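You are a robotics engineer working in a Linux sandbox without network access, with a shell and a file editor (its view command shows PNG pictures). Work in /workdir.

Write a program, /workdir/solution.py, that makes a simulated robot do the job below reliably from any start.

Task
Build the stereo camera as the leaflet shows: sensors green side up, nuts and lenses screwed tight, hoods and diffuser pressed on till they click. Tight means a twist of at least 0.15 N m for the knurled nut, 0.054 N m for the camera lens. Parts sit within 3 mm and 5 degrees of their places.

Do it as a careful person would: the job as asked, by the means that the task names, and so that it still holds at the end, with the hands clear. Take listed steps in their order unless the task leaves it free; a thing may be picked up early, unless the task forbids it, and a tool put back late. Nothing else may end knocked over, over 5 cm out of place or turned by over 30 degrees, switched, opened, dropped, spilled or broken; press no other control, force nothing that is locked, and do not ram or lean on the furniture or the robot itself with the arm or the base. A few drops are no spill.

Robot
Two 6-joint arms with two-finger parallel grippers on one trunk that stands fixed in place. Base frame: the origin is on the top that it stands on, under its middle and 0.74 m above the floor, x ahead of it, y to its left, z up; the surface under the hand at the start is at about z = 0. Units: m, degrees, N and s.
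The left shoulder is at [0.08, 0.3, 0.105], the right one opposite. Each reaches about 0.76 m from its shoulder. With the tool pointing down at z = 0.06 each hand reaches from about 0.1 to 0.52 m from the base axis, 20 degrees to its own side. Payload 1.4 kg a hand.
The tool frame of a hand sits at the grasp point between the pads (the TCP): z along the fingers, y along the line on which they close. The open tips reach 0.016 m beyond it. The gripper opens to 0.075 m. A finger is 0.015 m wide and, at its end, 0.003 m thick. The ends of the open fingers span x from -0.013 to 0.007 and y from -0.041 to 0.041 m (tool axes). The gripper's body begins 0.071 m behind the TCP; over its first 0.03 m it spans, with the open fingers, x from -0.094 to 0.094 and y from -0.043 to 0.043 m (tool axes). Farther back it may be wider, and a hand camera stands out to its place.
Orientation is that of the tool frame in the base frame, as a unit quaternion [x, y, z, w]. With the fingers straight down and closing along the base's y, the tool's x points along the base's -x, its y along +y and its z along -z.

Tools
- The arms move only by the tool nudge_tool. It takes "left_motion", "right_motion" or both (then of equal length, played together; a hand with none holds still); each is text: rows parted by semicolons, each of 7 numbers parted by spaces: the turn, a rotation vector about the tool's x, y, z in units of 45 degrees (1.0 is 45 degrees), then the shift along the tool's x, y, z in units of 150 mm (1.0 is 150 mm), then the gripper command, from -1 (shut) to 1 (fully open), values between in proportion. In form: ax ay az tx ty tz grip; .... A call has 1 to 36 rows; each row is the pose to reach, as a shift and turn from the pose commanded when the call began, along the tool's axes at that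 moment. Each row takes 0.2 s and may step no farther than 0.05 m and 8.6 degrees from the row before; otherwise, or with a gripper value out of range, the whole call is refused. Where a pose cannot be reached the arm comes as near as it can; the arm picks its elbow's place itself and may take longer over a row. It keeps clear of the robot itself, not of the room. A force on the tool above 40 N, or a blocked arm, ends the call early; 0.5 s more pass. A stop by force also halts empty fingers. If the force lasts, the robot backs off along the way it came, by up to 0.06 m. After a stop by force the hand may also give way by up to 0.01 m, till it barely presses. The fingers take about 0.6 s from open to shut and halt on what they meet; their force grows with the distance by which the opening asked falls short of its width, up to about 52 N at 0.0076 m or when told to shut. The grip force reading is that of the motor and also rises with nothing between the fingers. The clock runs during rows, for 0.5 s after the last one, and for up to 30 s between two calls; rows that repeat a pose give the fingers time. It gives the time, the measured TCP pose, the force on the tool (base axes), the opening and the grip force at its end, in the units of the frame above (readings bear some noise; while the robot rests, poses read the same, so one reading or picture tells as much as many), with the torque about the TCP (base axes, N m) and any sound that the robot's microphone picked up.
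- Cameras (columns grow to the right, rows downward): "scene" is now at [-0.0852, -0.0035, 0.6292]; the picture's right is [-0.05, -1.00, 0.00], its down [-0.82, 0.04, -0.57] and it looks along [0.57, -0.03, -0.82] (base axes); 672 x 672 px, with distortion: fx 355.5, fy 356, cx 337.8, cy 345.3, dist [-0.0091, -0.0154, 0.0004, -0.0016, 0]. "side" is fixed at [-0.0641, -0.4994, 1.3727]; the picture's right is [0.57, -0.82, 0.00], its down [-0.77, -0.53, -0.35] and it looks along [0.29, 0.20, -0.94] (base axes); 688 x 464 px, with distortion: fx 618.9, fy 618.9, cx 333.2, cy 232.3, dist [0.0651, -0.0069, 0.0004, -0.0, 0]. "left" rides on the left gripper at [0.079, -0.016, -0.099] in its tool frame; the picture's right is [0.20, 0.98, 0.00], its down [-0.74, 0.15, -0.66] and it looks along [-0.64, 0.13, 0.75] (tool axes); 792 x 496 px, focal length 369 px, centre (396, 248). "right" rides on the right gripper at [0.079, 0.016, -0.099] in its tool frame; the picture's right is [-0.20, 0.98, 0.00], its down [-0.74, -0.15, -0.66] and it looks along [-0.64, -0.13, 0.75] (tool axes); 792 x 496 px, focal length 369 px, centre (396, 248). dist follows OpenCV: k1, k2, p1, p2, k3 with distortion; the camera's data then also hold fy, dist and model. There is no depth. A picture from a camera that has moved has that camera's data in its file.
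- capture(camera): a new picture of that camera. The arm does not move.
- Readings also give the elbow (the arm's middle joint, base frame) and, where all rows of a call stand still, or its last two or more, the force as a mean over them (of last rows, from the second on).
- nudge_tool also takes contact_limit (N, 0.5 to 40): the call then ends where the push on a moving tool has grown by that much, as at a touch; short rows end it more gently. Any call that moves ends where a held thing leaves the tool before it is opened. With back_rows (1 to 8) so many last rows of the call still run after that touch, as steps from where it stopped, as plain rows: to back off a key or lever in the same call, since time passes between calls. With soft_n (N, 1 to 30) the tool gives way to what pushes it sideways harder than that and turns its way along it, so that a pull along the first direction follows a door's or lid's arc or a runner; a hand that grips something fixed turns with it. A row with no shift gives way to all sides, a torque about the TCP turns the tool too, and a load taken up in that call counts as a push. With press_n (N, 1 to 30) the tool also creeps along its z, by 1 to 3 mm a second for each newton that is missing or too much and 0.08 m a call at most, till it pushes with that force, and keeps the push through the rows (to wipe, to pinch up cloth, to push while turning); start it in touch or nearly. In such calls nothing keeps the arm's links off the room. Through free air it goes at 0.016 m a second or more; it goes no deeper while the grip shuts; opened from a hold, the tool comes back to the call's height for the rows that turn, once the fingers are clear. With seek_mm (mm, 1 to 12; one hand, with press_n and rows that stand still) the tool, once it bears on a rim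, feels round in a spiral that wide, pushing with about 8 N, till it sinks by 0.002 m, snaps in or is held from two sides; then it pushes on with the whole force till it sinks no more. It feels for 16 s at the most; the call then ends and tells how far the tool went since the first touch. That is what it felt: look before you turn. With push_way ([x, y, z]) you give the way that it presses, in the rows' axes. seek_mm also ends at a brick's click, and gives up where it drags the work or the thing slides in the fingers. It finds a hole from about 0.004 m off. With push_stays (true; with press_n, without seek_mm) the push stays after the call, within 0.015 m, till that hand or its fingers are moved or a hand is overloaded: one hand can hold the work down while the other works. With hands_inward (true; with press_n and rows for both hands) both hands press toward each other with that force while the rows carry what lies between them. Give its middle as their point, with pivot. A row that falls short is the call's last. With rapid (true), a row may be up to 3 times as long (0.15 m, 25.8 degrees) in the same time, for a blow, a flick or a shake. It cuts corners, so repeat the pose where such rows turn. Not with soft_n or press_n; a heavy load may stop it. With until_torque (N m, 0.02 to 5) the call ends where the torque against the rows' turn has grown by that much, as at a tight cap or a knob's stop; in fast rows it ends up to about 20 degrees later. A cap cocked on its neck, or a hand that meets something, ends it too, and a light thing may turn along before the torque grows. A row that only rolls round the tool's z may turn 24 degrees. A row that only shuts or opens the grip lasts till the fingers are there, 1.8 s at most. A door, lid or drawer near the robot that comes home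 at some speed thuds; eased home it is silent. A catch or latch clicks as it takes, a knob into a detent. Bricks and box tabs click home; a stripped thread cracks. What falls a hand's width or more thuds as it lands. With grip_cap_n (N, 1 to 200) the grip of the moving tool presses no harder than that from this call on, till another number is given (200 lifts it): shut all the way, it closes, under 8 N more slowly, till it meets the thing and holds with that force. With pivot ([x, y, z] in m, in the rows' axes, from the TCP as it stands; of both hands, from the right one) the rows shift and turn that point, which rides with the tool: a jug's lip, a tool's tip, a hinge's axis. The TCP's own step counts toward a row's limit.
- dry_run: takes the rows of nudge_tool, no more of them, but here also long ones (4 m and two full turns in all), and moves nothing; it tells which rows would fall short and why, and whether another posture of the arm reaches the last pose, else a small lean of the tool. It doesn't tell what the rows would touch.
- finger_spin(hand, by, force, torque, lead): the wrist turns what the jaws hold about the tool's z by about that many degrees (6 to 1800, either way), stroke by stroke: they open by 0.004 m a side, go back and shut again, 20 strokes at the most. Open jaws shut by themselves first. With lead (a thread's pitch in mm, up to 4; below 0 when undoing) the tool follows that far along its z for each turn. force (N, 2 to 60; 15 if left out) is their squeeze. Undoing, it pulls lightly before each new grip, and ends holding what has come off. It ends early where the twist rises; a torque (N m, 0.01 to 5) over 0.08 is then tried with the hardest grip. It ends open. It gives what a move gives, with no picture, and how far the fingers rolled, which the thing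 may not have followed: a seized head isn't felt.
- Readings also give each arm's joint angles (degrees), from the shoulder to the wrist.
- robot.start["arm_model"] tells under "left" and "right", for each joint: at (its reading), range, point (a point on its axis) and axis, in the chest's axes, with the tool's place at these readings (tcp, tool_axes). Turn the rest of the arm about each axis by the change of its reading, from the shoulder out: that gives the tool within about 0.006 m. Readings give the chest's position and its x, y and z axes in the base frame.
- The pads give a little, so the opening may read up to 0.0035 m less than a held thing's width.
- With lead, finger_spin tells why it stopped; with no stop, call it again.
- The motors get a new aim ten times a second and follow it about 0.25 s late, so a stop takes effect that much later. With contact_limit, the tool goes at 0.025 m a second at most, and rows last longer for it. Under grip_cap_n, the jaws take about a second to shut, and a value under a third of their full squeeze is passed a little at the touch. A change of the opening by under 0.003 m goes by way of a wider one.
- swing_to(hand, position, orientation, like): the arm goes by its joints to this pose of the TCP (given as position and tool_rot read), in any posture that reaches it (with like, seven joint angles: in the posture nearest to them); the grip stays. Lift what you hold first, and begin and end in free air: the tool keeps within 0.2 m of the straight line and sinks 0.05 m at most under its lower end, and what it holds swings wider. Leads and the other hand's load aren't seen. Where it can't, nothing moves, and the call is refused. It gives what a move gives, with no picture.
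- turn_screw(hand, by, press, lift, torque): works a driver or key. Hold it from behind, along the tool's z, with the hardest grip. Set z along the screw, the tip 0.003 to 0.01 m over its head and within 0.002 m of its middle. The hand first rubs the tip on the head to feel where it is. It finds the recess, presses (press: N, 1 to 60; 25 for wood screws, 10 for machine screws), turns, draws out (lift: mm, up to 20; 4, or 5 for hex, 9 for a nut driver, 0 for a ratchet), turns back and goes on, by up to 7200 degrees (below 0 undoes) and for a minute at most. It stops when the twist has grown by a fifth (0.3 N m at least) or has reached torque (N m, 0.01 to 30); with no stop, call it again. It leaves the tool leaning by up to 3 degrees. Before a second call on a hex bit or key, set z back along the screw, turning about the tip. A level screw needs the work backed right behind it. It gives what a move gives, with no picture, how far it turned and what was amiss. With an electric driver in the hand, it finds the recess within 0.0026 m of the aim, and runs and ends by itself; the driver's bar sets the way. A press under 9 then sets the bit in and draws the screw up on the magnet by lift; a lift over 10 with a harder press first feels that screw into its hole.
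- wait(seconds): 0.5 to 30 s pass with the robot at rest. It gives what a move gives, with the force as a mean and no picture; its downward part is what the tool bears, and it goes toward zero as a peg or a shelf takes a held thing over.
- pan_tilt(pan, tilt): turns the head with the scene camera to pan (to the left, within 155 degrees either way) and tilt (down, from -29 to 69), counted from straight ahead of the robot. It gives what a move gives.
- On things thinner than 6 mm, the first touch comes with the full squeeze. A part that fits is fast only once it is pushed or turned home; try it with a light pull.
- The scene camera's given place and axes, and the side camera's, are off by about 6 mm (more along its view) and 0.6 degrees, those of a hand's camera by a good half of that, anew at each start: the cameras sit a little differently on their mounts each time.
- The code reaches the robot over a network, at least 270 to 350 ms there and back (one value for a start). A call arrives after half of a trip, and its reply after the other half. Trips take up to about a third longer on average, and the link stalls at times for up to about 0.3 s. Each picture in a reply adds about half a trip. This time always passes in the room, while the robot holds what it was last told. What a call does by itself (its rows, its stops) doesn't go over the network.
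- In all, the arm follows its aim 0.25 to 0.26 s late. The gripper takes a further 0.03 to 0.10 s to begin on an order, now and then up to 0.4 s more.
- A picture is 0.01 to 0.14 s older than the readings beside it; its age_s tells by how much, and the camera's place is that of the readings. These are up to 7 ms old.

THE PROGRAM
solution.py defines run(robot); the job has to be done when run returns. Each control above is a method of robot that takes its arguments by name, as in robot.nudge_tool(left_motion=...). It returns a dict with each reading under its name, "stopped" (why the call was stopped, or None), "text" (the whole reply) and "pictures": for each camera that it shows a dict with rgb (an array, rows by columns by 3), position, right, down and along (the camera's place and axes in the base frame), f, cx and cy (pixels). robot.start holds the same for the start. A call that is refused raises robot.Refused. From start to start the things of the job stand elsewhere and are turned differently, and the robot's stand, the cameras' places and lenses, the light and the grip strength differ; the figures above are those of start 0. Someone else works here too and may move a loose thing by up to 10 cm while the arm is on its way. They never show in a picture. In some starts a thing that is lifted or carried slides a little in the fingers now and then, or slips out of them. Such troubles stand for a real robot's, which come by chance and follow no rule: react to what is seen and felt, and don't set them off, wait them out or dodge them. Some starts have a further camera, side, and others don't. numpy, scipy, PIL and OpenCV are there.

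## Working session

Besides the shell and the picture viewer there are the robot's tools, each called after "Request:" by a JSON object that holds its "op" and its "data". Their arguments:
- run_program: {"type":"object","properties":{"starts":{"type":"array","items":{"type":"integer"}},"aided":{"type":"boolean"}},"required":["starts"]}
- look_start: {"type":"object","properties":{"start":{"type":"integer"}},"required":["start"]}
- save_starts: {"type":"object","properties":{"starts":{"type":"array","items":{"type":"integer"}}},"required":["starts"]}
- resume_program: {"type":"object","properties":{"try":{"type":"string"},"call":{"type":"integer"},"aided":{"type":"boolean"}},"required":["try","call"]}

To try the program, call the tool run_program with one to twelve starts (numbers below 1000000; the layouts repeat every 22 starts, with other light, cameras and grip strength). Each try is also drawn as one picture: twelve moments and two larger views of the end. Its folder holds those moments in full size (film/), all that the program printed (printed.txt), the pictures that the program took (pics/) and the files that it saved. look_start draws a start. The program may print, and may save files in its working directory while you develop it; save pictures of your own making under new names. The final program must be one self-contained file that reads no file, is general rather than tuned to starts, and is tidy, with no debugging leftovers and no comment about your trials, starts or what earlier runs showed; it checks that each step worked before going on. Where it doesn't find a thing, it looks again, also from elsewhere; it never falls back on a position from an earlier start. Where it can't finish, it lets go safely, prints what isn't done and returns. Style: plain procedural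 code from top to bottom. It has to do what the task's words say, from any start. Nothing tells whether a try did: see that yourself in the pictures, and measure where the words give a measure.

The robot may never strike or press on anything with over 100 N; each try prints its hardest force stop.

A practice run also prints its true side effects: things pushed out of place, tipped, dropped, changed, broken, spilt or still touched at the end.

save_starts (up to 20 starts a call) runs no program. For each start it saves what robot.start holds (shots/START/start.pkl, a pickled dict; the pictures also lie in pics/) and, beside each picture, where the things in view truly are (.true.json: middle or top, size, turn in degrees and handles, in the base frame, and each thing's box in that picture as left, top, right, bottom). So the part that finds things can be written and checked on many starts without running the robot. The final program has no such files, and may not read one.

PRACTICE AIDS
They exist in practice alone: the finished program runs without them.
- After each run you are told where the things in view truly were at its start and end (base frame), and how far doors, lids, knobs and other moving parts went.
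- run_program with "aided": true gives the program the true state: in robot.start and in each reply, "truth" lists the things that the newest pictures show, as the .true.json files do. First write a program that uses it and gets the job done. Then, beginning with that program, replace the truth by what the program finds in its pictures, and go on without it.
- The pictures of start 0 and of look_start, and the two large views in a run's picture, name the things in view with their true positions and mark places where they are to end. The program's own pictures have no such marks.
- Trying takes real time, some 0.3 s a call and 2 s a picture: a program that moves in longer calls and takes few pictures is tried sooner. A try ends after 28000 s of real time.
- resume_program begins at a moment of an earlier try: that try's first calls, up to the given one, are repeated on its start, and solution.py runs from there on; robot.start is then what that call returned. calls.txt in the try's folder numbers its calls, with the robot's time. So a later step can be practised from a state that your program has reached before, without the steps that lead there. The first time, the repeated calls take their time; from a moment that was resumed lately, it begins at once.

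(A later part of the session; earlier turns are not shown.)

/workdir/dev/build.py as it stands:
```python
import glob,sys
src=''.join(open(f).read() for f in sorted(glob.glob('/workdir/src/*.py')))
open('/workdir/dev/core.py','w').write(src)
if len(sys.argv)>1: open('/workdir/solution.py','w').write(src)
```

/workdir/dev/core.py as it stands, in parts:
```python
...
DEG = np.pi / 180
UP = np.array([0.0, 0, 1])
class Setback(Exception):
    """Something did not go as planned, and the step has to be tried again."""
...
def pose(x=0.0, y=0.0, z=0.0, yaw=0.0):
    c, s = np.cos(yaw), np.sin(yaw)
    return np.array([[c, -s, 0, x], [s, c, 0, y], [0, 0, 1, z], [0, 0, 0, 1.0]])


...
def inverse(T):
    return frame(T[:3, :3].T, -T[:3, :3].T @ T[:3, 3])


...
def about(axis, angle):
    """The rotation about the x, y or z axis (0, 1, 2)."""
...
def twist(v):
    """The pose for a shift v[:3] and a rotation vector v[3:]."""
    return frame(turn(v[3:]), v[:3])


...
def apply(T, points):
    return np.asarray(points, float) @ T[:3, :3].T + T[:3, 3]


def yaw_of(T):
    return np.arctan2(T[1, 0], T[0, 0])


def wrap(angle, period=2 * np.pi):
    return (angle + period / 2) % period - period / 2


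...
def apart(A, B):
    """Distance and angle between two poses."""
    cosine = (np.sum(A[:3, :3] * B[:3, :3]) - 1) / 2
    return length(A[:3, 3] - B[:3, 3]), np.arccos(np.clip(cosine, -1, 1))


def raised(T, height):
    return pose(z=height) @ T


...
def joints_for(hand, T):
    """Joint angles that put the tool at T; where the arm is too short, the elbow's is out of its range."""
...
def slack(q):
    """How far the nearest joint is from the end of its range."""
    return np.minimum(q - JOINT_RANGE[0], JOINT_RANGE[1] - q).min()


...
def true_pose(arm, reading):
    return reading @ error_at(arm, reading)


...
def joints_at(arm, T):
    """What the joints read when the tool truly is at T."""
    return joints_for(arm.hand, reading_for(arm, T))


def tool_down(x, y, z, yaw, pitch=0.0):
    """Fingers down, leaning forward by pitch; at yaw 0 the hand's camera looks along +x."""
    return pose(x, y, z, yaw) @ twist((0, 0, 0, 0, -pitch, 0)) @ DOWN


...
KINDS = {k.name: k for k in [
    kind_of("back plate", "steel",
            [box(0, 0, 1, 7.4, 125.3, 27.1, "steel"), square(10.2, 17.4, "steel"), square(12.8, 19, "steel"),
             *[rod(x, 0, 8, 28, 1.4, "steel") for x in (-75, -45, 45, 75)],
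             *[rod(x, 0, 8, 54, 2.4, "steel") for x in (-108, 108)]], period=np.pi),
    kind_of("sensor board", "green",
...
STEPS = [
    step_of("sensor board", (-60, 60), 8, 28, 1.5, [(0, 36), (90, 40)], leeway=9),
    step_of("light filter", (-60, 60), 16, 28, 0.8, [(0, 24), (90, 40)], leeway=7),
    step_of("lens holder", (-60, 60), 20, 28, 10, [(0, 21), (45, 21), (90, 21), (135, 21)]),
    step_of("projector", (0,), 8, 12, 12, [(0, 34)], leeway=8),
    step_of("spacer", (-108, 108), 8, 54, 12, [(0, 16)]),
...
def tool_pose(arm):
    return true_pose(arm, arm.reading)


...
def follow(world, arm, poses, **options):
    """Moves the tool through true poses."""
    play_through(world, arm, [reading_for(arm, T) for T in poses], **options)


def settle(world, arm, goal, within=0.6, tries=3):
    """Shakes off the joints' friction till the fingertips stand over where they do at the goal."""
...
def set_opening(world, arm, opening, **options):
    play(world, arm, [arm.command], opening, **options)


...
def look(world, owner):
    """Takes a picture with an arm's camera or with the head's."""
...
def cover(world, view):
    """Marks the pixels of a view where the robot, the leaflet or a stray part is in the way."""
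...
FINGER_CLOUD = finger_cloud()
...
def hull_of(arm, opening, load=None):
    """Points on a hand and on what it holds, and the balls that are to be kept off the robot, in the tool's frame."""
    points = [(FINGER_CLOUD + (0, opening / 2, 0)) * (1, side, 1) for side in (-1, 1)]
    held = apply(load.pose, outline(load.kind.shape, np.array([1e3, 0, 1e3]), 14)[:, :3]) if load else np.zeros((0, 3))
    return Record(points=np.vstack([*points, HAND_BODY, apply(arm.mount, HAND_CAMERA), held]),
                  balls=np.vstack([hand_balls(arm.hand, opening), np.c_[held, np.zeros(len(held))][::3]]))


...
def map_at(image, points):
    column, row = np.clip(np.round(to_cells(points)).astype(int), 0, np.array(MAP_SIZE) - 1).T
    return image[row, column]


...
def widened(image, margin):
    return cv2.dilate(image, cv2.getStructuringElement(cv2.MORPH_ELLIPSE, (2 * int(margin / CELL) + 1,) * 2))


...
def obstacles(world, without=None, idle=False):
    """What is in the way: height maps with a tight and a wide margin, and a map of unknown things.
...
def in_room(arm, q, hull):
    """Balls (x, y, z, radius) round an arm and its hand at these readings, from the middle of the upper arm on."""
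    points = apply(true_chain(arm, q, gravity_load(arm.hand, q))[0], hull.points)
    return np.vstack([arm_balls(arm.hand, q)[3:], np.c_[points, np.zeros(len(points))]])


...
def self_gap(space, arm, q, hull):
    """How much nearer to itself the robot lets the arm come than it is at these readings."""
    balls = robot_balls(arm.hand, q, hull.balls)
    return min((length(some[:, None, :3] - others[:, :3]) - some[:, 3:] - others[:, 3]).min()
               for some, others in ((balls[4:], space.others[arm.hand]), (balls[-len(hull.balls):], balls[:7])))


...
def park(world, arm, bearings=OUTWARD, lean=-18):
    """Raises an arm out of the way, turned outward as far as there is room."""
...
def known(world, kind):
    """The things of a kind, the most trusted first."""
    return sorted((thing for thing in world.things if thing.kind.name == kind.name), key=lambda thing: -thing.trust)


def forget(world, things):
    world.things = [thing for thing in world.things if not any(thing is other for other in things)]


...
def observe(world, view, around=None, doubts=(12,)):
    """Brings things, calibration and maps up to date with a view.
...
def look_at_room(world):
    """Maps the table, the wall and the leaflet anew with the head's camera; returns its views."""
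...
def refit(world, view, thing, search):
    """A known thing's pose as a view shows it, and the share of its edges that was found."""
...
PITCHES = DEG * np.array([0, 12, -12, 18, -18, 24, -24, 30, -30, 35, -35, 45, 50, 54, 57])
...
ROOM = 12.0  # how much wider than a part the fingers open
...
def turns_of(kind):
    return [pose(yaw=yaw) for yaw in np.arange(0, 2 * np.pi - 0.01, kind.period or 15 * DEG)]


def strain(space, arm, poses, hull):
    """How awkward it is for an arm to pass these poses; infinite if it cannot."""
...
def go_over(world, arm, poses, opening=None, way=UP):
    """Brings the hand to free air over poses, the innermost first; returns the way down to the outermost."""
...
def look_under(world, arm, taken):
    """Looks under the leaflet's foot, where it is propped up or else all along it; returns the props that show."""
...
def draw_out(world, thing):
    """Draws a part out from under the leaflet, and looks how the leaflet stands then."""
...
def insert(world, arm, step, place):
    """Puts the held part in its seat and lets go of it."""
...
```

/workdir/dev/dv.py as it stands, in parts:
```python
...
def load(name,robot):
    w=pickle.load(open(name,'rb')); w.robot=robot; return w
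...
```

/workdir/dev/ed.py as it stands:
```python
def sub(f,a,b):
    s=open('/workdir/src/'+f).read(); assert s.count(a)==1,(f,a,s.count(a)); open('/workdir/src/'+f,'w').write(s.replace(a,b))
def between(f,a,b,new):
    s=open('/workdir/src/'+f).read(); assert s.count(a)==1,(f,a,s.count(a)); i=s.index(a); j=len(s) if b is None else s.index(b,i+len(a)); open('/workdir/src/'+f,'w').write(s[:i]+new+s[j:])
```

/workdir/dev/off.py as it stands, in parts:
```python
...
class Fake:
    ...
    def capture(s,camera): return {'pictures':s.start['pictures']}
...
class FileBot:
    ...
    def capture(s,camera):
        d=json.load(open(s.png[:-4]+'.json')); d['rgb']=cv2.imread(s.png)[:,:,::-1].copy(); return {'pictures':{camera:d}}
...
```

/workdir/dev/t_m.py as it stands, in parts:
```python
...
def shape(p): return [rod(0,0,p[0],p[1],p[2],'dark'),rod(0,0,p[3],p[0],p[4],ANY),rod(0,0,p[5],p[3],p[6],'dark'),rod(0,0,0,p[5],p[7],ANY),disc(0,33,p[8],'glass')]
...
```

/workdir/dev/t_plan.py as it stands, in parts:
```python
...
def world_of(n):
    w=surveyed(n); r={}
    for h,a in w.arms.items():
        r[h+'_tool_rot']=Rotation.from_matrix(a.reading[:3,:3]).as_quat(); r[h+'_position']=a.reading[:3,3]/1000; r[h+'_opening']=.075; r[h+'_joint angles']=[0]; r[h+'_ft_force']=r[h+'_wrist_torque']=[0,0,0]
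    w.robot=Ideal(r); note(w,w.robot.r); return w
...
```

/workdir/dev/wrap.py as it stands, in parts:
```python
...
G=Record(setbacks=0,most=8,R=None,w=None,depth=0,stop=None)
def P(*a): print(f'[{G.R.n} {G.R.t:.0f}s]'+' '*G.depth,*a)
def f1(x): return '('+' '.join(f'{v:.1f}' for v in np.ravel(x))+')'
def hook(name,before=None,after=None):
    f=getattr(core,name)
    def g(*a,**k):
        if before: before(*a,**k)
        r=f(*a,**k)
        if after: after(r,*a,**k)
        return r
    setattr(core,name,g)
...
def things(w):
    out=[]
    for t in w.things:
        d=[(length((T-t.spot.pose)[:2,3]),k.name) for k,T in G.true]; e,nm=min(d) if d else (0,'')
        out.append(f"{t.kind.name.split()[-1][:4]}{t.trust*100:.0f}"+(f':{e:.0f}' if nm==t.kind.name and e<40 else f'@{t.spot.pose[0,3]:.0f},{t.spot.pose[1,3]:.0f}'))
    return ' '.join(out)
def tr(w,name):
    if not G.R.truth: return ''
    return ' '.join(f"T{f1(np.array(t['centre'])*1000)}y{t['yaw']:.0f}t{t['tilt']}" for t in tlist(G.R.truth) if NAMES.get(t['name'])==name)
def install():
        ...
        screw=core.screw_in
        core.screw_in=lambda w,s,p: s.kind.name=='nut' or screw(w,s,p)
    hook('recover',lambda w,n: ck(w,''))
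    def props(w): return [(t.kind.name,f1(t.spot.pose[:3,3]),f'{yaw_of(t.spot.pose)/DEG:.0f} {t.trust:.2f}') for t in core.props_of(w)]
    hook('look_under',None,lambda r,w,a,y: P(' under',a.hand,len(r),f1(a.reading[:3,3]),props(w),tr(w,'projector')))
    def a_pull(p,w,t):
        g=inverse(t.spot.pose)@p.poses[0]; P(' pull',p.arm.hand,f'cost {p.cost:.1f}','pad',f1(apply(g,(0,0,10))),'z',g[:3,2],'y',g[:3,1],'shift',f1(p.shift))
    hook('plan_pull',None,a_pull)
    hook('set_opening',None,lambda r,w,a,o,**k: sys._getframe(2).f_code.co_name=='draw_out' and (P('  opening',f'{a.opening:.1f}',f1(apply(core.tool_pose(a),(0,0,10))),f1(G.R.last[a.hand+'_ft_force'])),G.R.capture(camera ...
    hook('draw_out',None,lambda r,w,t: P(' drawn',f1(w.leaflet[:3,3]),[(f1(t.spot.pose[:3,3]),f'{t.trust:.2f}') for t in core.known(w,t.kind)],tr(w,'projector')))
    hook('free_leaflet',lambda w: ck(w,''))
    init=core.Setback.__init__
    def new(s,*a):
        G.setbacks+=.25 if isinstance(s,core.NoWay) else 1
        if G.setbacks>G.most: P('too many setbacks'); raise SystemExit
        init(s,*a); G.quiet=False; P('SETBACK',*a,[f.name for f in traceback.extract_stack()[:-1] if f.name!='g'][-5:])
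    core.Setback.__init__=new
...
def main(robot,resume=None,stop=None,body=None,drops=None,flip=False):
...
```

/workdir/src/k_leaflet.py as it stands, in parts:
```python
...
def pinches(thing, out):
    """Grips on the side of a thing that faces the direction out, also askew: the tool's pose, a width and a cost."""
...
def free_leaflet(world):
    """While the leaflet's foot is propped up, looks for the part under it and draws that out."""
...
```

```bash
cd /workdir/dev && python build.py && cat > t_l9g.py <<'E'
from t_plan import *
import itertools
w=world_of(9); w.things=[t for t in w.things if t.trust>.5]
th=Record(kind=KINDS['projector'],spot=Record(pose=pose(554,119,0,5*DEG)),trust=.8,shot=None); w.things.append(th)
print(w.leaflet[:3,3],yaw_of(w.leaflet)/DEG, np.arccos(w.leaflet[2,2])/DEG)
space,out=obstacles(w,th,idle=True),-about(2,yaw_of(w.leaflet))[:,0]
print('centre behind edge',(w.leaflet-th.spot.pose)[:3,3]@out)
space.solids=[space.solids[0]@pose(*5*out),space.solids[1]]
space.tight=widened(space.tight*1.05,16)
res=[]
for arm in w.arms.values():
  for room in (22,):
    hull=hull_of(arm,34+room)
    for flip,pitch,roll,sw,off,z in itertools.product((95,-85),np.arange(-36,50,6),np.arange(-30,31,6),(0,-7,7),(0,3,6,9),(16,20)):
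        T=pose(554,119,z,flip*DEG); f=np.sign(T[:3,0]@out)
        g=T@pose(f*off,0,0,sw*DEG)@twist((0,0,0,roll*DEG,0,0))@tool_down(0,0,0,0,pitch*DEG)@pose(z=-10)
        if slack(joints_for(arm.hand,g))<-3*DEG: continue
        c=strain(space,arm,[g,pose(*16*out)@g],hull)
        if c<np.inf:
            ok=[s for s in (0,-.4,.4,-.8,.8) if strain(space,arm,[pose(*k*42*(out+s*np.cross(UP,out))+4*UP)@g for k in (.3,.6,1)],hull)<np.inf]
            res.append((arm.hand,room,flip,pitch,roll,sw,off,z,round(c,2),ok))
res.sort(key=lambda r:(not r[-1],r[6]/3+abs(r[4])/6+abs(r[5])/7))
print(len(res))
for h in ('left','right'):
    for r in [r for r in res if r[0]==h][:22]: print(*r)
E
time python t_l9g.py
```

```text
[666.13 144.2   48.5 ] 106.75000250447806 15.200000000000008
centre behind edge 8.188719263529372
0
real	0m7.900s
user	0m7.728s
sys	0m0.118s
```

```bash
cd /workdir/dev && cat > t_l9g.py <<'E'
from t_plan import *
import itertools
w=world_of(9); w.things=[t for t in w.things if t.trust>.5]
th=Record(kind=KINDS['projector'],spot=Record(pose=pose(554,119,0,5*DEG)),trust=.8,shot=None); w.things.append(th)
space,out=obstacles(w,th,idle=True),-about(2,yaw_of(w.leaflet))[:,0]
wide=widened(space.tight,14)
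def parts(arm,g,hull):
    q=joints_at(arm,g); b=in_room(arm,q,hull); n=len(b)-len(hull.points)
    d=b[:,3]-(b[:,:3]@space.solids[0][:,:3].T+space.solids[0][:,3]).max(1)
    h=map_at(wide,b)-b[:,2]+b[:,3]; h[map_at(wide,b)==0]-=6
    nf=2*len(FINGER_CLOUD)
    return np.array([slack(q)/DEG,-d[:n].max(),-d[n:n+nf].max(),-d[n+nf:].max(),-h.max(),self_gap(space,arm,q,hull)])
res=[]
for arm in w.arms.values():
  for room in (20,):
    hull=hull_of(arm,34+room)
    for flip,pitch,roll,sw,off,z in itertools.product((95,-85),np.arange(-36,58,6),np.arange(-30,31,6),(0,-7,7),(0,4,8),(16,20)):
        T=pose(554,119,z,flip*DEG); f=np.sign(T[:3,0]@out)
        g=T@pose(f*off,0,0,sw*DEG)@twist((0,0,0,roll*DEG,0,0))@tool_down(0,0,0,0,pitch*DEG)@pose(z=-10)
        if slack(joints_for(arm.hand,g))<-3*DEG: continue
        p=parts(arm,g,hull)
        if p[0]>1.5: res.append((arm.hand,flip,pitch,roll,sw,off,z,p,g,arm,hull))
print('hand flip pitch roll sw off z | slack arm-leaf finger-leaf body-leaf height self | way')
res.sort(key=lambda r:-min(r[7][1:5]+(0,3,0,0)))
for h in ('left','right'):
  for fl in (95,-85):
    for r in [r for r in res if r[0]==h and r[1]==fl][:9]:
        g,arm,hull=r[8:]
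        ways=[np.min([parts(arm,pose(*k*42*(out+s*np.cross(UP,out))+4*UP)@g,hull) for k in (.3,.6,1)],0)[[0,4]].round().astype(int).tolist() for s in (-.8,0,.8)]
        print(*r[:7],'|',r[7].round().astype(int),ways)
E
time python t_l9g.py
```

```text
hand flip pitch roll sw off z | slack arm-leaf finger-leaf body-leaf height self | way
left 95 24 -12 -7 4 20 | [  2  40 -24  -2  12 124] [[-12, 15], [-12, 9], [-12, 3]]
left 95 24 -12 -7 8 16 | [  2  40 -24  -2   8 124] [[-12, 11], [-12, 5], [-12, -1]]
left 95 24 -12 -7 0 20 | [  4  37 -27  -5  12 124] [[-12, 16], [-12, 10], [-12, 3]]
left 95 24 -12 -7 4 16 | [  3  37 -27  -5   8 124] [[-12, 12], [-12, 5], [-12, -1]]
left 95 24 -18 -7 8 20 | [  3  37 -29  -7  10 127] [[-4, 14], [-12, 12], [-12, 6]]
left 95 24 -12 -7 0 16 | [  5  35 -30  -7   8 124] [[-12, 12], [-12, 6], [-12, 0]]
left 95 24 -30 -7 8 20 | [  2  23 -30 -22   5 128] [[-6, 9], [-2, 9], [1, 9]]
left 95 24 -24 -7 8 16 | [  2  28 -31 -18   3 128] [[-5, 7], [-2, 7], [-8, 7]]
left 95 24 -24 -7 8 20 | [  2  31 -31 -15   7 128] [[-5, 11], [-2, 11], [-12, 11]]
left -85 -24 24 -7 0 16 | [ 12  57  -2   5   2 123] [[-12, -15], [-12, -20], [-12, -6]]
left -85 -18 30 7 0 20 | [  4  63  -3   1   7 122] [[-12, -8], [-12, -14], [-12, -17]]
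left -85 -18 24 -7 8 16 | [ 20  60  -3  -1   5 125] [[1, -4], [-12, -8], [-12, -12]]
left -85 -24 30 -7 0 20 | [ 26  54  -1  -1   0 125] [[9, -17], [-12, -18], [-12, -22]]
left -85 -24 24 -7 4 16 | [  9  59  -1   7  -1 123] [[-12, -15], [-12, -21], [-12, -24]]
left -85 -18 24 0 0 16 | [  8  60  -2  -1   5 123] [[-12, -5], [-12, -11], [-12, -15]]
left -85 -24 24 -7 4 20 | [  8  62  -5  10   3 123] [[-12, -11], [-12, -17], [-12, -21]]
left -85 -18 30 7 0 16 | [  6  60  -3  -2   3 122] [[-12, -12], [-12, -17], [-12, -21]]
left -85 -18 24 0 0 20 | [  7  63  -5   1   9 123] [[-12, -1], [-12, -7], [-12, -11]]
right 95 30 -24 7 8 20 | [  9  54 -11   9  -2 124] [[20, 6], [12, 2], [-12, -2]]
right 95 30 -30 7 8 20 | [ 27  49 -11   2  -5 126] [[35, 3], [29, -1], [13, -6]]
right 95 30 -30 7 4 20 | [ 26  46 -12  -1  -5 126] [[34, 3], [28, -1], [11, -6]]
right 95 30 -30 7 8 16 | [ 28  46 -12  -1  -9 126] [[35, -1], [30, -5], [14, -10]]
right 95 30 -24 7 8 16 | [ 10  51 -13   6  -6 124] [[21, 2], [13, -2], [-12, -6]]
right 95 36 -18 -7 8 20 | [ 10  58 -13  15   9 124] [[21, 13], [13, 13], [-12, -8]]
right 95 42 -30 -7 8 20 | [ 43  50 -13   7  -7 127] [[48, 2], [44, -3], [33, -24]]
right 95 36 -24 0 4 20 | [ 21  54 -13  10 -10 125] [[30, -6], [24, -10], [0, -13]]
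right 95 36 -24 0 8 20 | [ 23  57 -12  13 -10 125] [[31, 10], [25, -6], [3, -13]]
right -85 -12 24 7 8 20 | [  4  73  -1   6   6 124] [[4, 5], [5, -5], [-12, -17]]
right -85 -12 24 7 8 16 | [  4  70   0   3   2 124] [[4, 1], [5, -9], [-12, -21]]
right -85 -18 24 7 0 16 | [  4  68  -2  10   5 124] [[5, -4], [5, -19], [-12, -32]]
right -85 -12 24 7 4 20 | [  3  71  -2   3   9 123] [[4, 8], [4, -5], [-12, -17]]
right -85 -24 24 7 0 20 | [  5  73  -2  25   3 124] [[6, -11], [6, -26], [-12, -38]]
right -85 -18 24 7 0 20 | [  4  71  -3  13   9 124] [[5, 0], [5, -15], [-12, -28]]
right -85 -18 30 7 0 16 | [  5  64  -3   5   3 126] [[6, -11], [6, -23], [6, -37]]
right -85 -12 24 7 4 16 | [  3  68  -1   0   5 123] [[4, 4], [4, -9], [-12, -21]]
right -85 -18 30 7 0 20 | [  5  67  -3   8   7 126] [[6, -7], [6, -19], [6, -33]]
real	0m5.421s
user	0m5.489s
sys	0m0.048s
```

```bash
cd /workdir && ls runs/046_start31 runs/046_start31/film; ls runs/046_start31/pics | grep scene.png | tr '\n' ' '; python - <<'E'
import json,glob
s=set()
for f in glob.glob('/workdir/shots/9/pics/*.true.json'):
    for t in json.load(open(f))['things']: s.add(t['name'])
print(s)
for f in sorted(glob.glob('/workdir/runs/046_start31/pics/*scene.json')): print(f[-14:],[round(v,2) for v in json.load(open(f))['along']])
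E
```

```text
runs/046_start31:
calls.txt
caps.txt
film
film.png
fits.pkl
out.txt
pics
printed.txt
solution.py
w140.pkl.gz
w76.pkl.gz

runs/046_start31/film:
00_0s.png
01_13s.png
02_40s.png
03_60s.png
04_83s.png
05_110s.png
06_145s.png
07_159s.png
08_203s.png
09_233s.png
10_269s.png
11_323s.png
000_scene.png 002_scene.png 004_scene.png 006_scene.png 018_scene.png 020_scene.png 022_scene.png 028_scene.png 036_scene.png 091_scene.png 093_scene.png 095_scene.png 121_scene.png 124_scene.png 132_scene.png 134_scene.png 136_scene.png {'camera lens', 'lens hood', 'knurled nut', 'blue projector', 'sensor board', 'light filter', 'orange front plate', 'camera back plate', 'brass spacer', 'lens holder'}
000_scene.json [0.6, 0.06, -0.79]
002_scene.json [0.53, -0.0, -0.85]
004_scene.json [0.34, 0.41, -0.85]
006_scene.json [0.34, -0.41, -0.85]
018_scene.json [0.53, -0.0, -0.85]
020_scene.json [0.34, 0.41, -0.85]
022_scene.json [0.34, -0.41, -0.85]
028_scene.json [0.3, 0.43, -0.85]
036_scene.json [0.3, -0.43, -0.85]
091_scene.json [0.53, -0.0, -0.85]
093_scene.json [0.34, 0.41, -0.85]
095_scene.json [0.34, -0.41, -0.85]
121_scene.json [0.34, -0.41, -0.85]
124_scene.json [0.34, -0.41, -0.85]
132_scene.json [0.53, 0.0, -0.85]
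134_scene.json [0.34, 0.41, -0.85]
136_scene.json [0.34, -0.41, -0.85]
```

```bash
cd /workdir && python - <<'E'
import cv2,numpy as np
def L(r,n): return cv2.imread(f'runs/{r}/pics/{n}_scene.png')
a,b=L('046_start31','091'),L('046_start31','132')
c=cv2.addWeighted(a,.5,b,.5,0)
crop=lambda im: cv2.resize(im[20:340,80:400],None,fx=2.2,fy=2.2,interpolation=cv2.INTER_CUBIC)
f=cv2.imread('runs/046_start31/film/08_203s.png'); print(f.shape)
f=cv2.resize(f,(int(f.shape[1]*704/f.shape[0]),704))
cv2.imwrite('view/c.png',np.hstack([crop(c),f[:,:900]]))
E
```

```text
(400, 640, 3)
```

View /workdir/view/c.png

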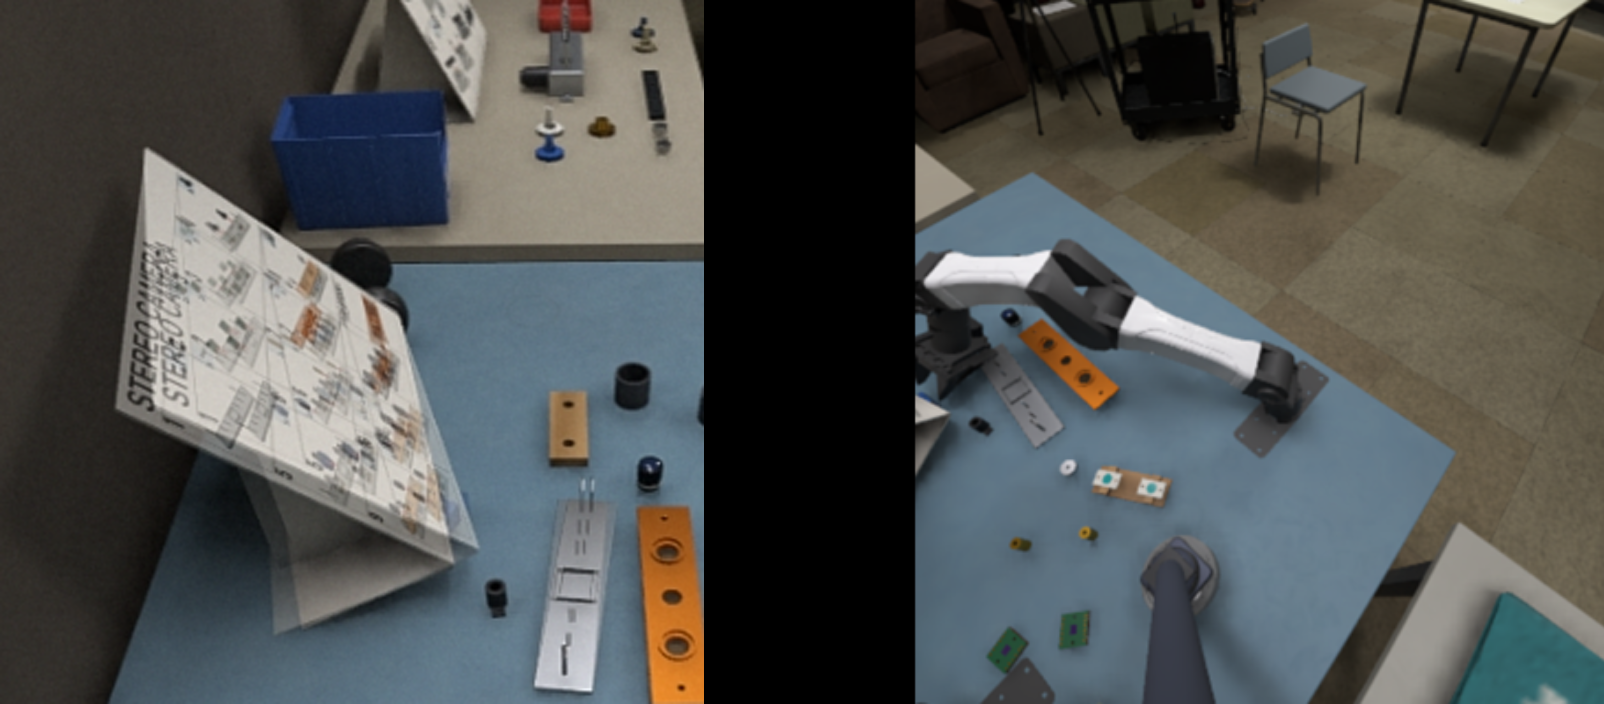

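```bash
cd /workdir && cat > solution.py <<'E'
import sys
sys.path.insert(0,'/workdir/dev')
import wrap, core
from wrap import *
def body(w):
    G.w=w
    def a(name):
        def f(r,w_,arm,*x,**k):
            if sys._getframe(2).f_code.co_name!='draw_out': return
            G.R.capture(camera='side'); G.R.capture(camera=arm.hand)
            P(name,f1(apply(core.tool_pose(arm),(0,0,10))),'cmd',f1(apply(core.true_pose(arm,arm.command),(0,0,10))),f1(G.R.last[arm.hand+'_ft_force']) if arm.hand+'_ft_force' in G.R.last else '',tr(w,'projector'),tr(w,'back plate'))
        return f
    hook('follow',None,a('follow')); hook('settle',None,a('settle')); hook('go_over',None,a('go_over'))
    taken=[]
    core.look_under(w,w.arms['left'],[])
    for t in core.look_under(w,w.arms['right'],[])[:1]: core.draw_out(w,t)
def run(robot):
    wrap.main(robot,resume='/workdir/runs/046_start31/w76.pkl.gz',body=body)
E
```

```text
(no output)
```

Request:
{"op": "resume_program", "data": {"try": "046_start31", "call": 76, "aided": true}}

```text
start 31: the program crashed; ended at 160 s after 0 calls; force stops 0; side effects: none; picture: runs/048_start31/film.png
truly, at the start (base frame, m): camera back plate middle [0.453, -0.009, 0.027], turned -5.0 degrees; sensor board middle [0.117, 0.213, 0.004], turned 100.0 degrees; light filter middle [0.125, -0.053, 0.016], turned 29.0 degrees; lens holder middle [0.44, 0.069, 0.012], turned 8.0 degrees; brass spacer middle [0.147, 0.051, 0.015], turned 163.0 degrees; sensor board middle [0.068, 0.139, 0.004], turned 139.0 degrees; light filter middle [0.19, -0.017, 0.016], turned 29.0 degrees; lens holder middle [0.347, -0.246, 0.012], turned 4.0 degrees; brass spacer middle [0.213, 0.125, 0.015], turned -158.0 degrees; blue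 projector middle [0.554, 0.119, 0.023], turned 5.0 degrees; orange front plate middle [0.43, -0.105, 0.019], turned 0.0 degrees; knurled nut middle [0.256, 0.012, 0.008], turned -96.0 degrees; camera lens middle [0.512, -0.206, 0.017], turned -180.0 degrees; lens hood middle [0.726, -0.182, 0.018], turned -43.0 degrees; knurled nut middle [0.458, -0.253, 0.008], turned 147.0 degrees; camera lens middle [0.605, -0.094, 0.017], turned -50.0 degrees
truly, at the end (base frame, m): camera back plate middle [0.453, -0.009, 0.027], turned -5.0 degrees; sensor board middle [0.117, 0.213, 0.004], turned 100.0 degrees; light filter middle [0.125, -0.053, 0.016], turned 29.0 degrees; lens holder middle [0.44, 0.069, 0.012], turned 8.0 degrees; brass spacer middle [0.147, 0.051, 0.015], turned 163.0 degrees; sensor board middle [0.068, 0.139, 0.004], turned 139.0 degrees; light filter middle [0.19, -0.017, 0.016], turned 29.0 degrees; lens holder middle [0.347, -0.246, 0.012], turned 4.0 degrees; brass spacer middle [0.213, 0.125, 0.015], turned -158.0 degrees; blue projector middle [0.554, 0.119, 0.023], turned 5.0 degrees; orange front plate middle [0.43, -0.105, 0.019], turned 0.0 degrees; knurled nut middle [0.256, 0.012, 0.008], turned -96.0 degrees; camera lens middle [0.512, -0.206, 0.017], turned -180.0 degrees; lens hood middle [0.726, -0.182, 0.018], turned -43.0 degrees; knurled nut middle [0.458, -0.253, 0.008], turned 147.0 degrees; camera lens middle [0.605, -0.094, 0.017], turned -50.0 degrees
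Traceback (most recent call last):
  File "solution.py", line 18, in run
    wrap.main(robot,resume='/workdir/runs/046_start31/w76.pkl.gz',body=body)
    ^^^^^^^^^
AttributeError: 'function' object has no attribute 'main'
```

```bash
cd /workdir && sed -i 's/^import wrap, core/import wrap as W, core/; s/^from wrap import \*/from wrap import G,P,f1,tr,hook,apply/; s/    wrap.main/    W.main/' solution.py
```

```text
(no output)
```

Request:
{"op": "resume_program", "data": {"try": "046_start31", "call": 76, "aided": true}}

```text
start 31: the program ran to its end; ended at 176 s after 8 calls; force stops 0; side effects: none; picture: runs/049_start31/film.png
truly, at the start (base frame, m): camera back plate middle [0.453, -0.009, 0.027], turned -5.0 degrees; sensor board middle [0.117, 0.213, 0.004], turned 100.0 degrees; light filter middle [0.125, -0.053, 0.016], turned 29.0 degrees; lens holder middle [0.44, 0.069, 0.012], turned 8.0 degrees; brass spacer middle [0.147, 0.051, 0.015], turned 163.0 degrees; sensor board middle [0.068, 0.139, 0.004], turned 139.0 degrees; light filter middle [0.19, -0.017, 0.016], turned 29.0 degrees; lens holder middle [0.347, -0.246, 0.012], turned 4.0 degrees; brass spacer middle [0.213, 0.125, 0.015], turned -158.0 degrees; blue projector middle [0.554, 0.119, 0.023], turned 5.0 degrees; orange front plate middle [0.43, -0.105, 0.019], turned 0.0 degrees; knurled nut middle [0.256, 0.012, 0.008], turned -96.0 degrees; camera lens middle [0.512, -0.206, 0.017], turned -180.0 degrees; lens hood middle [0.726, -0.182, 0.018], turned -43.0 degrees; knurled nut middle [0.458, -0.253, 0.008], turned 147.0 degrees; camera lens middle [0.605, -0.094, 0.017], turned -50.0 degrees
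truly, at the end (base frame, m): camera back plate middle [0.453, -0.009, 0.027], turned -5.0 degrees; sensor board middle [0.117, 0.213, 0.004], turned 100.0 degrees; light filter middle [0.125, -0.053, 0.016], turned 29.0 degrees; lens holder middle [0.44, 0.069, 0.012], turned 8.0 degrees; brass spacer middle [0.147, 0.051, 0.015], turned 163.0 degrees; sensor board middle [0.068, 0.139, 0.004], turned 139.0 degrees; light filter middle [0.19, -0.017, 0.016], turned 29.0 degrees; lens holder middle [0.347, -0.246, 0.012], turned 4.0 degrees; brass spacer middle [0.213, 0.125, 0.015], turned -158.0 degrees; blue projector middle [0.554, 0.119, 0.023], turned 5.0 degrees; orange front plate middle [0.43, -0.105, 0.019], turned 0.0 degrees; knurled nut middle [0.256, 0.012, 0.008], turned -96.0 degrees; camera lens middle [0.512, -0.206, 0.017], turned -180.0 degrees; lens hood middle [0.726, -0.182, 0.018], turned -43.0 degrees; knurled nut middle [0.458, -0.253, 0.008], turned 147.0 degrees; camera lens middle [0.605, -0.094, 0.017], turned -50.0 degrees
```

```bash
cd /workdir && d=$(ls -d runs/*_start31 | tail -1); echo $d; cat $d/out.txt; ls $d/pics | grep png | tr '\n' ' '
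```

```text
runs/049_start31
[79 164s]  observe left True 7 of 17
[79 164s]  under left 0 (357.9 73.7 122.8) [] T(554.0 119.0 23.0)y5t0
[84 176s]  observe right True 4 of 17
[84 176s]  under right 0 (451.6 -90.5 141.6) [] T(554.0 119.0 23.0)y5t0
099_scene.png 102_left.png 108_right.png 
```

```bash
cd /workdir && python - <<'E'
s=open('solution.py').read()
s=s.replace("""    core.look_under(w,w.arms['left'],[])
    for t in core.look_under(w,w.arms['right'],[])[:1]: core.draw_out(w,t)
""","""    core.look_under(w,w.arms['right'],[])
    core.forget(w,core.known(w,core.KINDS['projector']))
    t=core.Record(kind=core.KINDS['projector'],spot=core.Record(pose=core.pose(555.1,115.5,0,93*core.DEG)),trust=.8,shot=None); w.things.append(t)
    core.draw_out(w,t)
""")
open('solution.py','w').write(s)
E
```

```text
(no output)
```

Request:
{"op": "resume_program", "data": {"try": "046_start31", "call": 76, "aided": true}}

```text
start 31: the program ran to its end; ended at 227 s after 42 calls; force stops 0; side effects: none; picture: runs/050_start31/film.png
truly, at the start (base frame, m): camera back plate middle [0.453, -0.009, 0.027], turned -5.0 degrees; sensor board middle [0.117, 0.213, 0.004], turned 100.0 degrees; light filter middle [0.125, -0.053, 0.016], turned 29.0 degrees; lens holder middle [0.44, 0.069, 0.012], turned 8.0 degrees; brass spacer middle [0.147, 0.051, 0.015], turned 163.0 degrees; sensor board middle [0.068, 0.139, 0.004], turned 139.0 degrees; light filter middle [0.19, -0.017, 0.016], turned 29.0 degrees; lens holder middle [0.347, -0.246, 0.012], turned 4.0 degrees; brass spacer middle [0.213, 0.125, 0.015], turned -158.0 degrees; blue projector middle [0.554, 0.119, 0.023], turned 5.0 degrees; orange front plate middle [0.43, -0.105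, 0.019], turned 0.0 degrees; knurled nut middle [0.256, 0.012, 0.008], turned -96.0 degrees; camera lens middle [0.512, -0.206, 0.017], turned -180.0 degrees; lens hood middle [0.726, -0.182, 0.018], turned -43.0 degrees; knurled nut middle [0.458, -0.253, 0.008], turned 147.0 degrees; camera lens middle [0.605, -0.094, 0.017], turned -50.0 degrees
truly, at the end (base frame, m): camera back plate middle [0.454, -0.013, 0.027], turned -8.0 degrees; sensor board middle [0.117, 0.213, 0.004], turned 100.0 degrees; light filter middle [0.125, -0.053, 0.016], turned 29.0 degrees; lens holder middle [0.44, 0.069, 0.012], turned 8.0 degrees; brass spacer middle [0.147, 0.051, 0.015], turned 163.0 degrees; sensor board middle [0.068, 0.139, 0.004], turned 139.0 degrees; light filter middle [0.19, -0.017, 0.016], turned 29.0 degrees; lens holder middle [0.347, -0.246, 0.012], turned 4.0 degrees; brass spacer middle [0.213, 0.125, 0.015], turned -158.0 degrees; blue projector middle [0.547, 0.134, 0.023], turned -18.0 degrees; orange front plate middle [0.43, -0.105, 0.019], turned 0.0 degrees; knurled nut middle [0.256, 0.012, 0.008], turned -96.0 degrees; camera lens middle [0.512, -0.206, 0.017], turned -180.0 degrees; lens hood middle [0.726, -0.182, 0.018], turned -43.0 degrees; knurled nut middle [0.458, -0.253, 0.008], turned 147.0 degrees; camera lens middle [0.605, -0.094, 0.017], turned -50.0 degrees
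```

```bash
cd /workdir && d=$(ls -d runs/*_start31 | tail -1); echo $d; cat $d/out.txt; ls $d/pics | grep png | tr '\n' ' '
```

```text
runs/050_start31
[79 166s]  observe right True 4 of 17
[79 166s]  under right 0 (451.9 -89.1 141.2) [] T(554.0 119.0 23.0)y5t0
[79 166s]  pull right cost 5.6 pad (-8.0 0.0 19.0) z [ 0.44 -0.23 -0.87] y [ 0.12 -0.94  0.31] shift (12.2 -41.6 -0.0)
[84 179s] go_over (545.7 63.7 77.3) cmd (546.5 62.9 75.5)  T(554.0 119.0 23.0)y5t0 T(453.0 -9.0 27.0)y-5t0
[87 184s] follow (559.8 90.1 24.4) cmd (560.0 92.2 19.0)  T(554.0 119.0 23.0)y5t0 T(453.0 -9.0 27.0)y-5t0
[92 189s] settle (562.0 90.9 25.5) cmd (560.0 92.2 19.0)  T(554.0 119.0 23.0)y5t0 T(453.0 -9.0 27.0)y-5t0
[95 193s] follow (562.1 98.6 26.7) cmd (555.5 107.5 19.0)  T(554.0 119.0 23.0)y5t0 T(454.0 -9.0 27.0)y-5t0
[100 199s] settle (562.3 102.0 27.9) cmd (555.5 107.5 19.0)  T(553.0 121.0 23.0)y-1t0 T(454.0 -9.0 27.0)y-5t0
[101 203s]   MOVED blue projector (547.0 134.0 23.0) tilt 0 from (554.0 119.0 23.0)
[101 203s]   opening 0.0 (558.6 105.9 21.9) (-1.5 -0.3 -0.3)
[103 203s]     T(547.0 134.0 23.0)y-18t0
[104 206s]   opening 45.6 (557.6 106.3 20.0) (-1.2 -0.4 -0.2)
[106 206s]     T(547.0 134.0 23.0)y-18t0
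[109 209s] follow (556.1 101.4 21.4) cmd (560.0 92.2 19.0)  T(547.0 134.0 23.0)y-18t0 T(454.0 -10.0 27.0)y-6t0
[118 226s] room wall 90 443 leaflet (664.3 154.8) 103
[118 226s]  drawn (664.3 154.8 53.5) [('(555.1 115.5 0.0)', '0.80')] T(547.0 134.0 23.0)y-18t0
099_scene.png 102_right.png 107_side.png 108_right.png 111_side.png 112_right.png 116_side.png 117_right.png 119_side.png 121_right.png 125_side.png 126_right.png 128_scene.png 129_right.png 131_scene.png 132_right.png 134_side.png 135_right.png 141_scene.png 143_scene.png 145_scene.png 
```

```bash
cd /workdir && python - <<'E'
import cv2,numpy as np
d='runs/050_start31/pics/'
ims=[cv2.imread(d+f'{n}_right.png') for n in (108,112,126,129)]
cv2.imwrite('view/c.png',np.vstack([np.hstack(ims[:2]),np.hstack(ims[2:])]))
E
```

```text
(no output)
```

View /workdir/view/c.png

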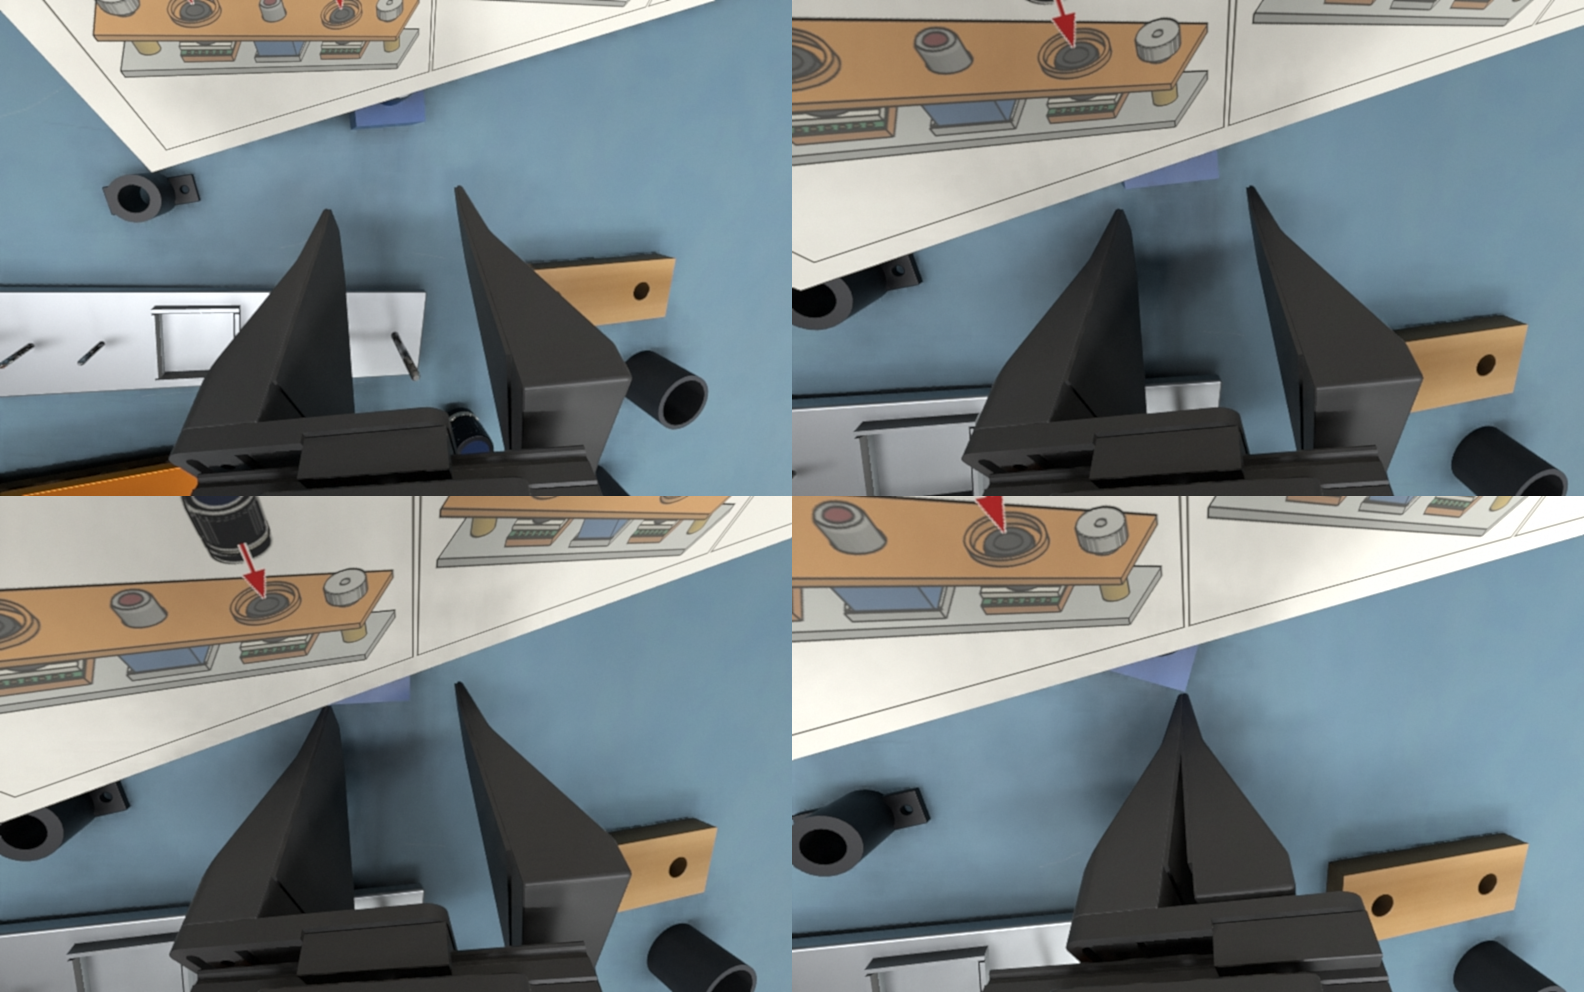

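```bash
cd /workdir/dev && python - <<'E'
from ed import *
between('k_leaflet.py','def pinches(thing, out):','def free_leaflet(world):','''def pinches(thing, out):
    """Grips on the side of a thing that faces the direction out, also askew: the tool's pose, a width and a cost."""
    step = next(step for step in STEPS if step.kind is thing.kind)
    for (yaw, width), turned in itertools.product(step.holds, turns_of(step.kind)):
        T = thing.spot.pose @ turned @ pose(0, 0, step.tip + 7, yaw * DEG)
        facing = T[:3, 0] @ out
        for pitch, roll, swivel, off in itertools.product(PITCHES, np.arange(-30, 31, 6) * DEG, (0, -7 * DEG, 7 * DEG),
                                                          (0.4, 0.7, 1, 1.3) if abs(facing) > 0.8 else ()):
            hand = pose(np.sign(facing) * off * step.leeway, 0, 0, swivel) @ twist((0, 0, 0, roll, 0, 0))
            yield T @ hand @ tool_down(0, 0, 0, 0, pitch) @ pose(z=-10), width, 2 * off + 4 * np.hypot(roll, swivel)


def plan_pull(world, thing):
    """The best way to pinch a part, with the fingers right up to the leaflet's foot, and to draw it out.

    On its way out the hand may swing about its pads; it comes in by the inner part of the same way.
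    """
    space, out, plans = obstacles(world, thing, idle=True), -about(2, yaw_of(world.leaflet))[:, 0], []
    space.solids = [space.solids[0] @ pose(*8 * out), space.solids[1]]
    space.tight = widened(space.tight * 1.08, 12)
    distance = (world.leaflet - thing.spot.pose)[:3, 3] @ out + thing.kind.radius + 14
    for arm, (grip, width, cost) in itertools.product(world.arms.values(), pinches(thing, out)):
        hull = hull_of(arm, width + 1.5 * ROOM)
        cost += strain(space, arm, [grip], hull)
        for slant, swing in itertools.product((0, -0.4, 0.4, -0.8, 0.8), (0, -0.15, 0.15, -0.3, 0.3)):
            if cost < min([np.inf] + [plan.cost for plan in plans]):
                shift = distance * (out + slant * np.cross(UP, out))
                way = [pose(*share * shift) @ grip @ twist((-10 * share * swing, 0, 0, 0, share * swing, 0))
                       for share in (0, 0.2, 0.4, 0.7, 1)]
                plans.append(Record(arm=arm, width=width, way=way, shift=shift,
                                    cost=cost + abs(slant) + abs(swing) + strain(space, arm, way[::-1], hull)))
    plans = [plan for plan in plans if plan.cost < np.inf]
    if not plans:
        raise Setback(f"the {thing.kind.name} is out of reach")
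    return min(plans, key=lambda plan: plan.cost)


def draw_out(world, thing):
    """Draws a part out from under the leaflet, and looks how the leaflet stands then."""
    plan = plan_pull(world, thing)
    arm, opening = plan.arm, plan.width + 1.5 * ROOM
    follow(world, arm, go_over(world, arm, plan.way[:3], opening), step=6)
    T, support = refit(world, cover(world, look(world, arm)), thing, 8)
    off = (T - thing.spot.pose)[:2, 3] * (support > 0.45)
    way = [pose(*off) @ U for U in plan.way]
    for U in way[2::-1]:
        follow(world, arm, [U], step=1.5)
        settle(world, arm, U, within=1.5)
    set_opening(world, arm, 0, grip_cap_n=15)
    if abs(arm.opening - plan.width) < 6:
        thing.spot = Record(pose=pose(*plan.shift) @ pose(*off) @ thing.spot.pose)
    else:
        set_opening(world, arm, opening)
    follow(world, arm, [raised(U, 2) for U in way[1:]], step=2)
    set_opening(world, arm, opening)
    world.failed.append((arm, way[0]))
    park(world, arm)
    for view in look_at_room(world):
        observe(world, view)


''')
E
python build.py && cat > t_l9e.py <<'E'
from t_plan import *
for s in (9,31):
  for xy in ((554,119),(555,115.5),(552,121)):
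    w=world_of(s); forget(w,known(w,KINDS['projector']))
    th=Record(kind=KINDS['projector'],spot=Record(pose=pose(*xy,0,93*DEG)),trust=.8,shot=None); w.things.append(th)
    t=time.time()
    try: p=plan_pull(w,th)
    except Setback as e: print(s,xy,e); continue
    g=inverse(th.spot.pose)@p.way[0]
    print(s,xy,p.arm.hand,f'cost {p.cost:.1f}','pad',apply(g,(0,0,10)),'z',g[:3,2],'y',g[:3,1],'shift',p.shift,f'swing {apart(p.way[0],p.way[-1])[1]/DEG:.0f} {time.time()-t:.1f}s')
E
python t_l9e.py
```

```text
9 (554, 119) left cost 6.3 pad [-10.4   0.   19. ] z [ 0.25 -0.37 -0.89] y [ 0.11 -0.91  0.41] shift [ -4.38 -49.6    0.  ] swing 9 4.4s
9 (555, 115.5) left cost 6.0 pad [-8. -0. 19.] z [ 0.25 -0.37 -0.89] y [ 0.11 -0.91  0.41] shift [ -4.04 -45.69   0.  ] swing 9 4.7s
9 (552, 121) the projector is out of reach
31 (554, 119) the projector is out of reach
31 (555, 115.5) right cost 6.8 pad [-10.4  -0.   19. ] z [ 0.25 -0.37 -0.89] y [ 0.11 -0.91  0.41] shift [ 12.19 -41.6   -0.  ] swing 0 4.1s
31 (552, 121) the projector is out of reach
```

```bash
cd /workdir/dev && python - <<'E'
from ed import *
sub('k_leaflet.py','(0.4, 0.7, 1, 1.3) if','(0.7, 1, 1.3, 1.6, 1.9) if')
sub('k_leaflet.py','np.arange(-30, 31, 6) * DEG','np.arange(-28, 29, 4) * DEG')
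E
python build.py && python t_l9e.py
```

```text
9 (554, 119) left cost 6.3 pad [-10.4   0.   19. ] z [ 0.25 -0.37 -0.89] y [ 0.11 -0.91  0.41] shift [ -4.38 -49.6    0.  ] swing 9 7.2s
9 (555, 115.5) left cost 6.0 pad [-8. -0. 19.] z [ 0.25 -0.37 -0.89] y [ 0.11 -0.91  0.41] shift [ -4.04 -45.69   0.  ] swing 9 7.5s
9 (552, 121) left cost 6.8 pad [-12.8  -0.   19. ] z [ 0.25 -0.37 -0.89] y [ 0.11 -0.91  0.41] shift [ -4.62 -52.27   0.  ] swing 9 7.1s
31 (554, 119) right cost 6.6 pad [-10.4   0.   19. ] z [ 0.35 -0.29 -0.89] y [ 0.11 -0.93  0.34] shift [ 13.21 -45.09  -0.  ] swing 9 7.5s
31 (555, 115.5) right cost 6.8 pad [-10.4  -0.   19. ] z [ 0.25 -0.37 -0.89] y [ 0.11 -0.91  0.41] shift [ 12.19 -41.6   -0.  ] swing 0 7.1s
31 (552, 121) the projector is out of reach
```

```bash
cd /workdir/dev && python - <<'E'
from ed import *
sub('k_leaflet.py','def plan_pull(world, thing):','def plan_pull(world, thing, margin):')
sub('k_leaflet.py','widened(space.tight * 1.08, 12)','widened(space.tight * (1 + margin / 150), margin)')
sub('k_leaflet.py','''    plans = [plan for plan in plans if plan.cost < np.inf]
    if not plans:
        raise Setback(f"the {thing.kind.name} is out of reach")
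    return min(plans, key=lambda plan: plan.cost)
''','''    return min((plan for plan in plans if plan.cost < np.inf), key=lambda plan: plan.cost, default=None)
''')
sub('k_leaflet.py','''    plan = plan_pull(world, thing)
''','''    plan = plan_pull(world, thing, 12) or plan_pull(world, thing, 6)
    if plan is None:
        raise Setback(f"the {thing.kind.name} is out of reach")
''')
s=open('wrap.py').read()
s=s.replace("""    def a_pull(p,w,t):
        g=inverse(t.spot.pose)@p.poses[0]; P(' pull',p.arm.hand,""","""    def a_pull(p,w,t,m):
        if not p: return P(' no pull',m)
        g=inverse(t.spot.pose)@p.way[0]; P(' pull',m,p.arm.hand,f'swing {apart(p.way[0],p.way[-1])[1]/DEG:.0f}',""")
s=s.replace(",G.R.capture(camera='scene'),G.R.capture(camera=a.hand),P('   ',tr(w,'projector'))))",",G.R.capture(camera=a.hand),P('   ',tr(w,'projector'),tr(w,'back plate'))))")
s=s.replace("    hook('free_leaflet',","""    hook('refit',None,lambda r,w,v,t,s: sys._getframe(2).f_code.co_name=='draw_out' and P('  refit',f1(r[0][:3,3]),f'{yaw_of(r[0])/DEG:.0f} {r[1]:.2f}'))
    hook('settle',None,lambda r,w,a,U,**k: sys._getframe(2).f_code.co_name=='draw_out' and P('  settled',f1(apply(core.tool_pose(a),(0,0,10))),'for',f1(apply(U,(0,0,10)))))
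    hook('free_leaflet',""")
open('wrap.py','w').write(s)
E
python build.py && cd .. && cat > solution.py <<'E'
import sys
sys.path.insert(0,'/workdir/dev')
import wrap
def run(robot):
    wrap.main(robot,stop=lambda w: True)
E
```

```text
(no output)
```

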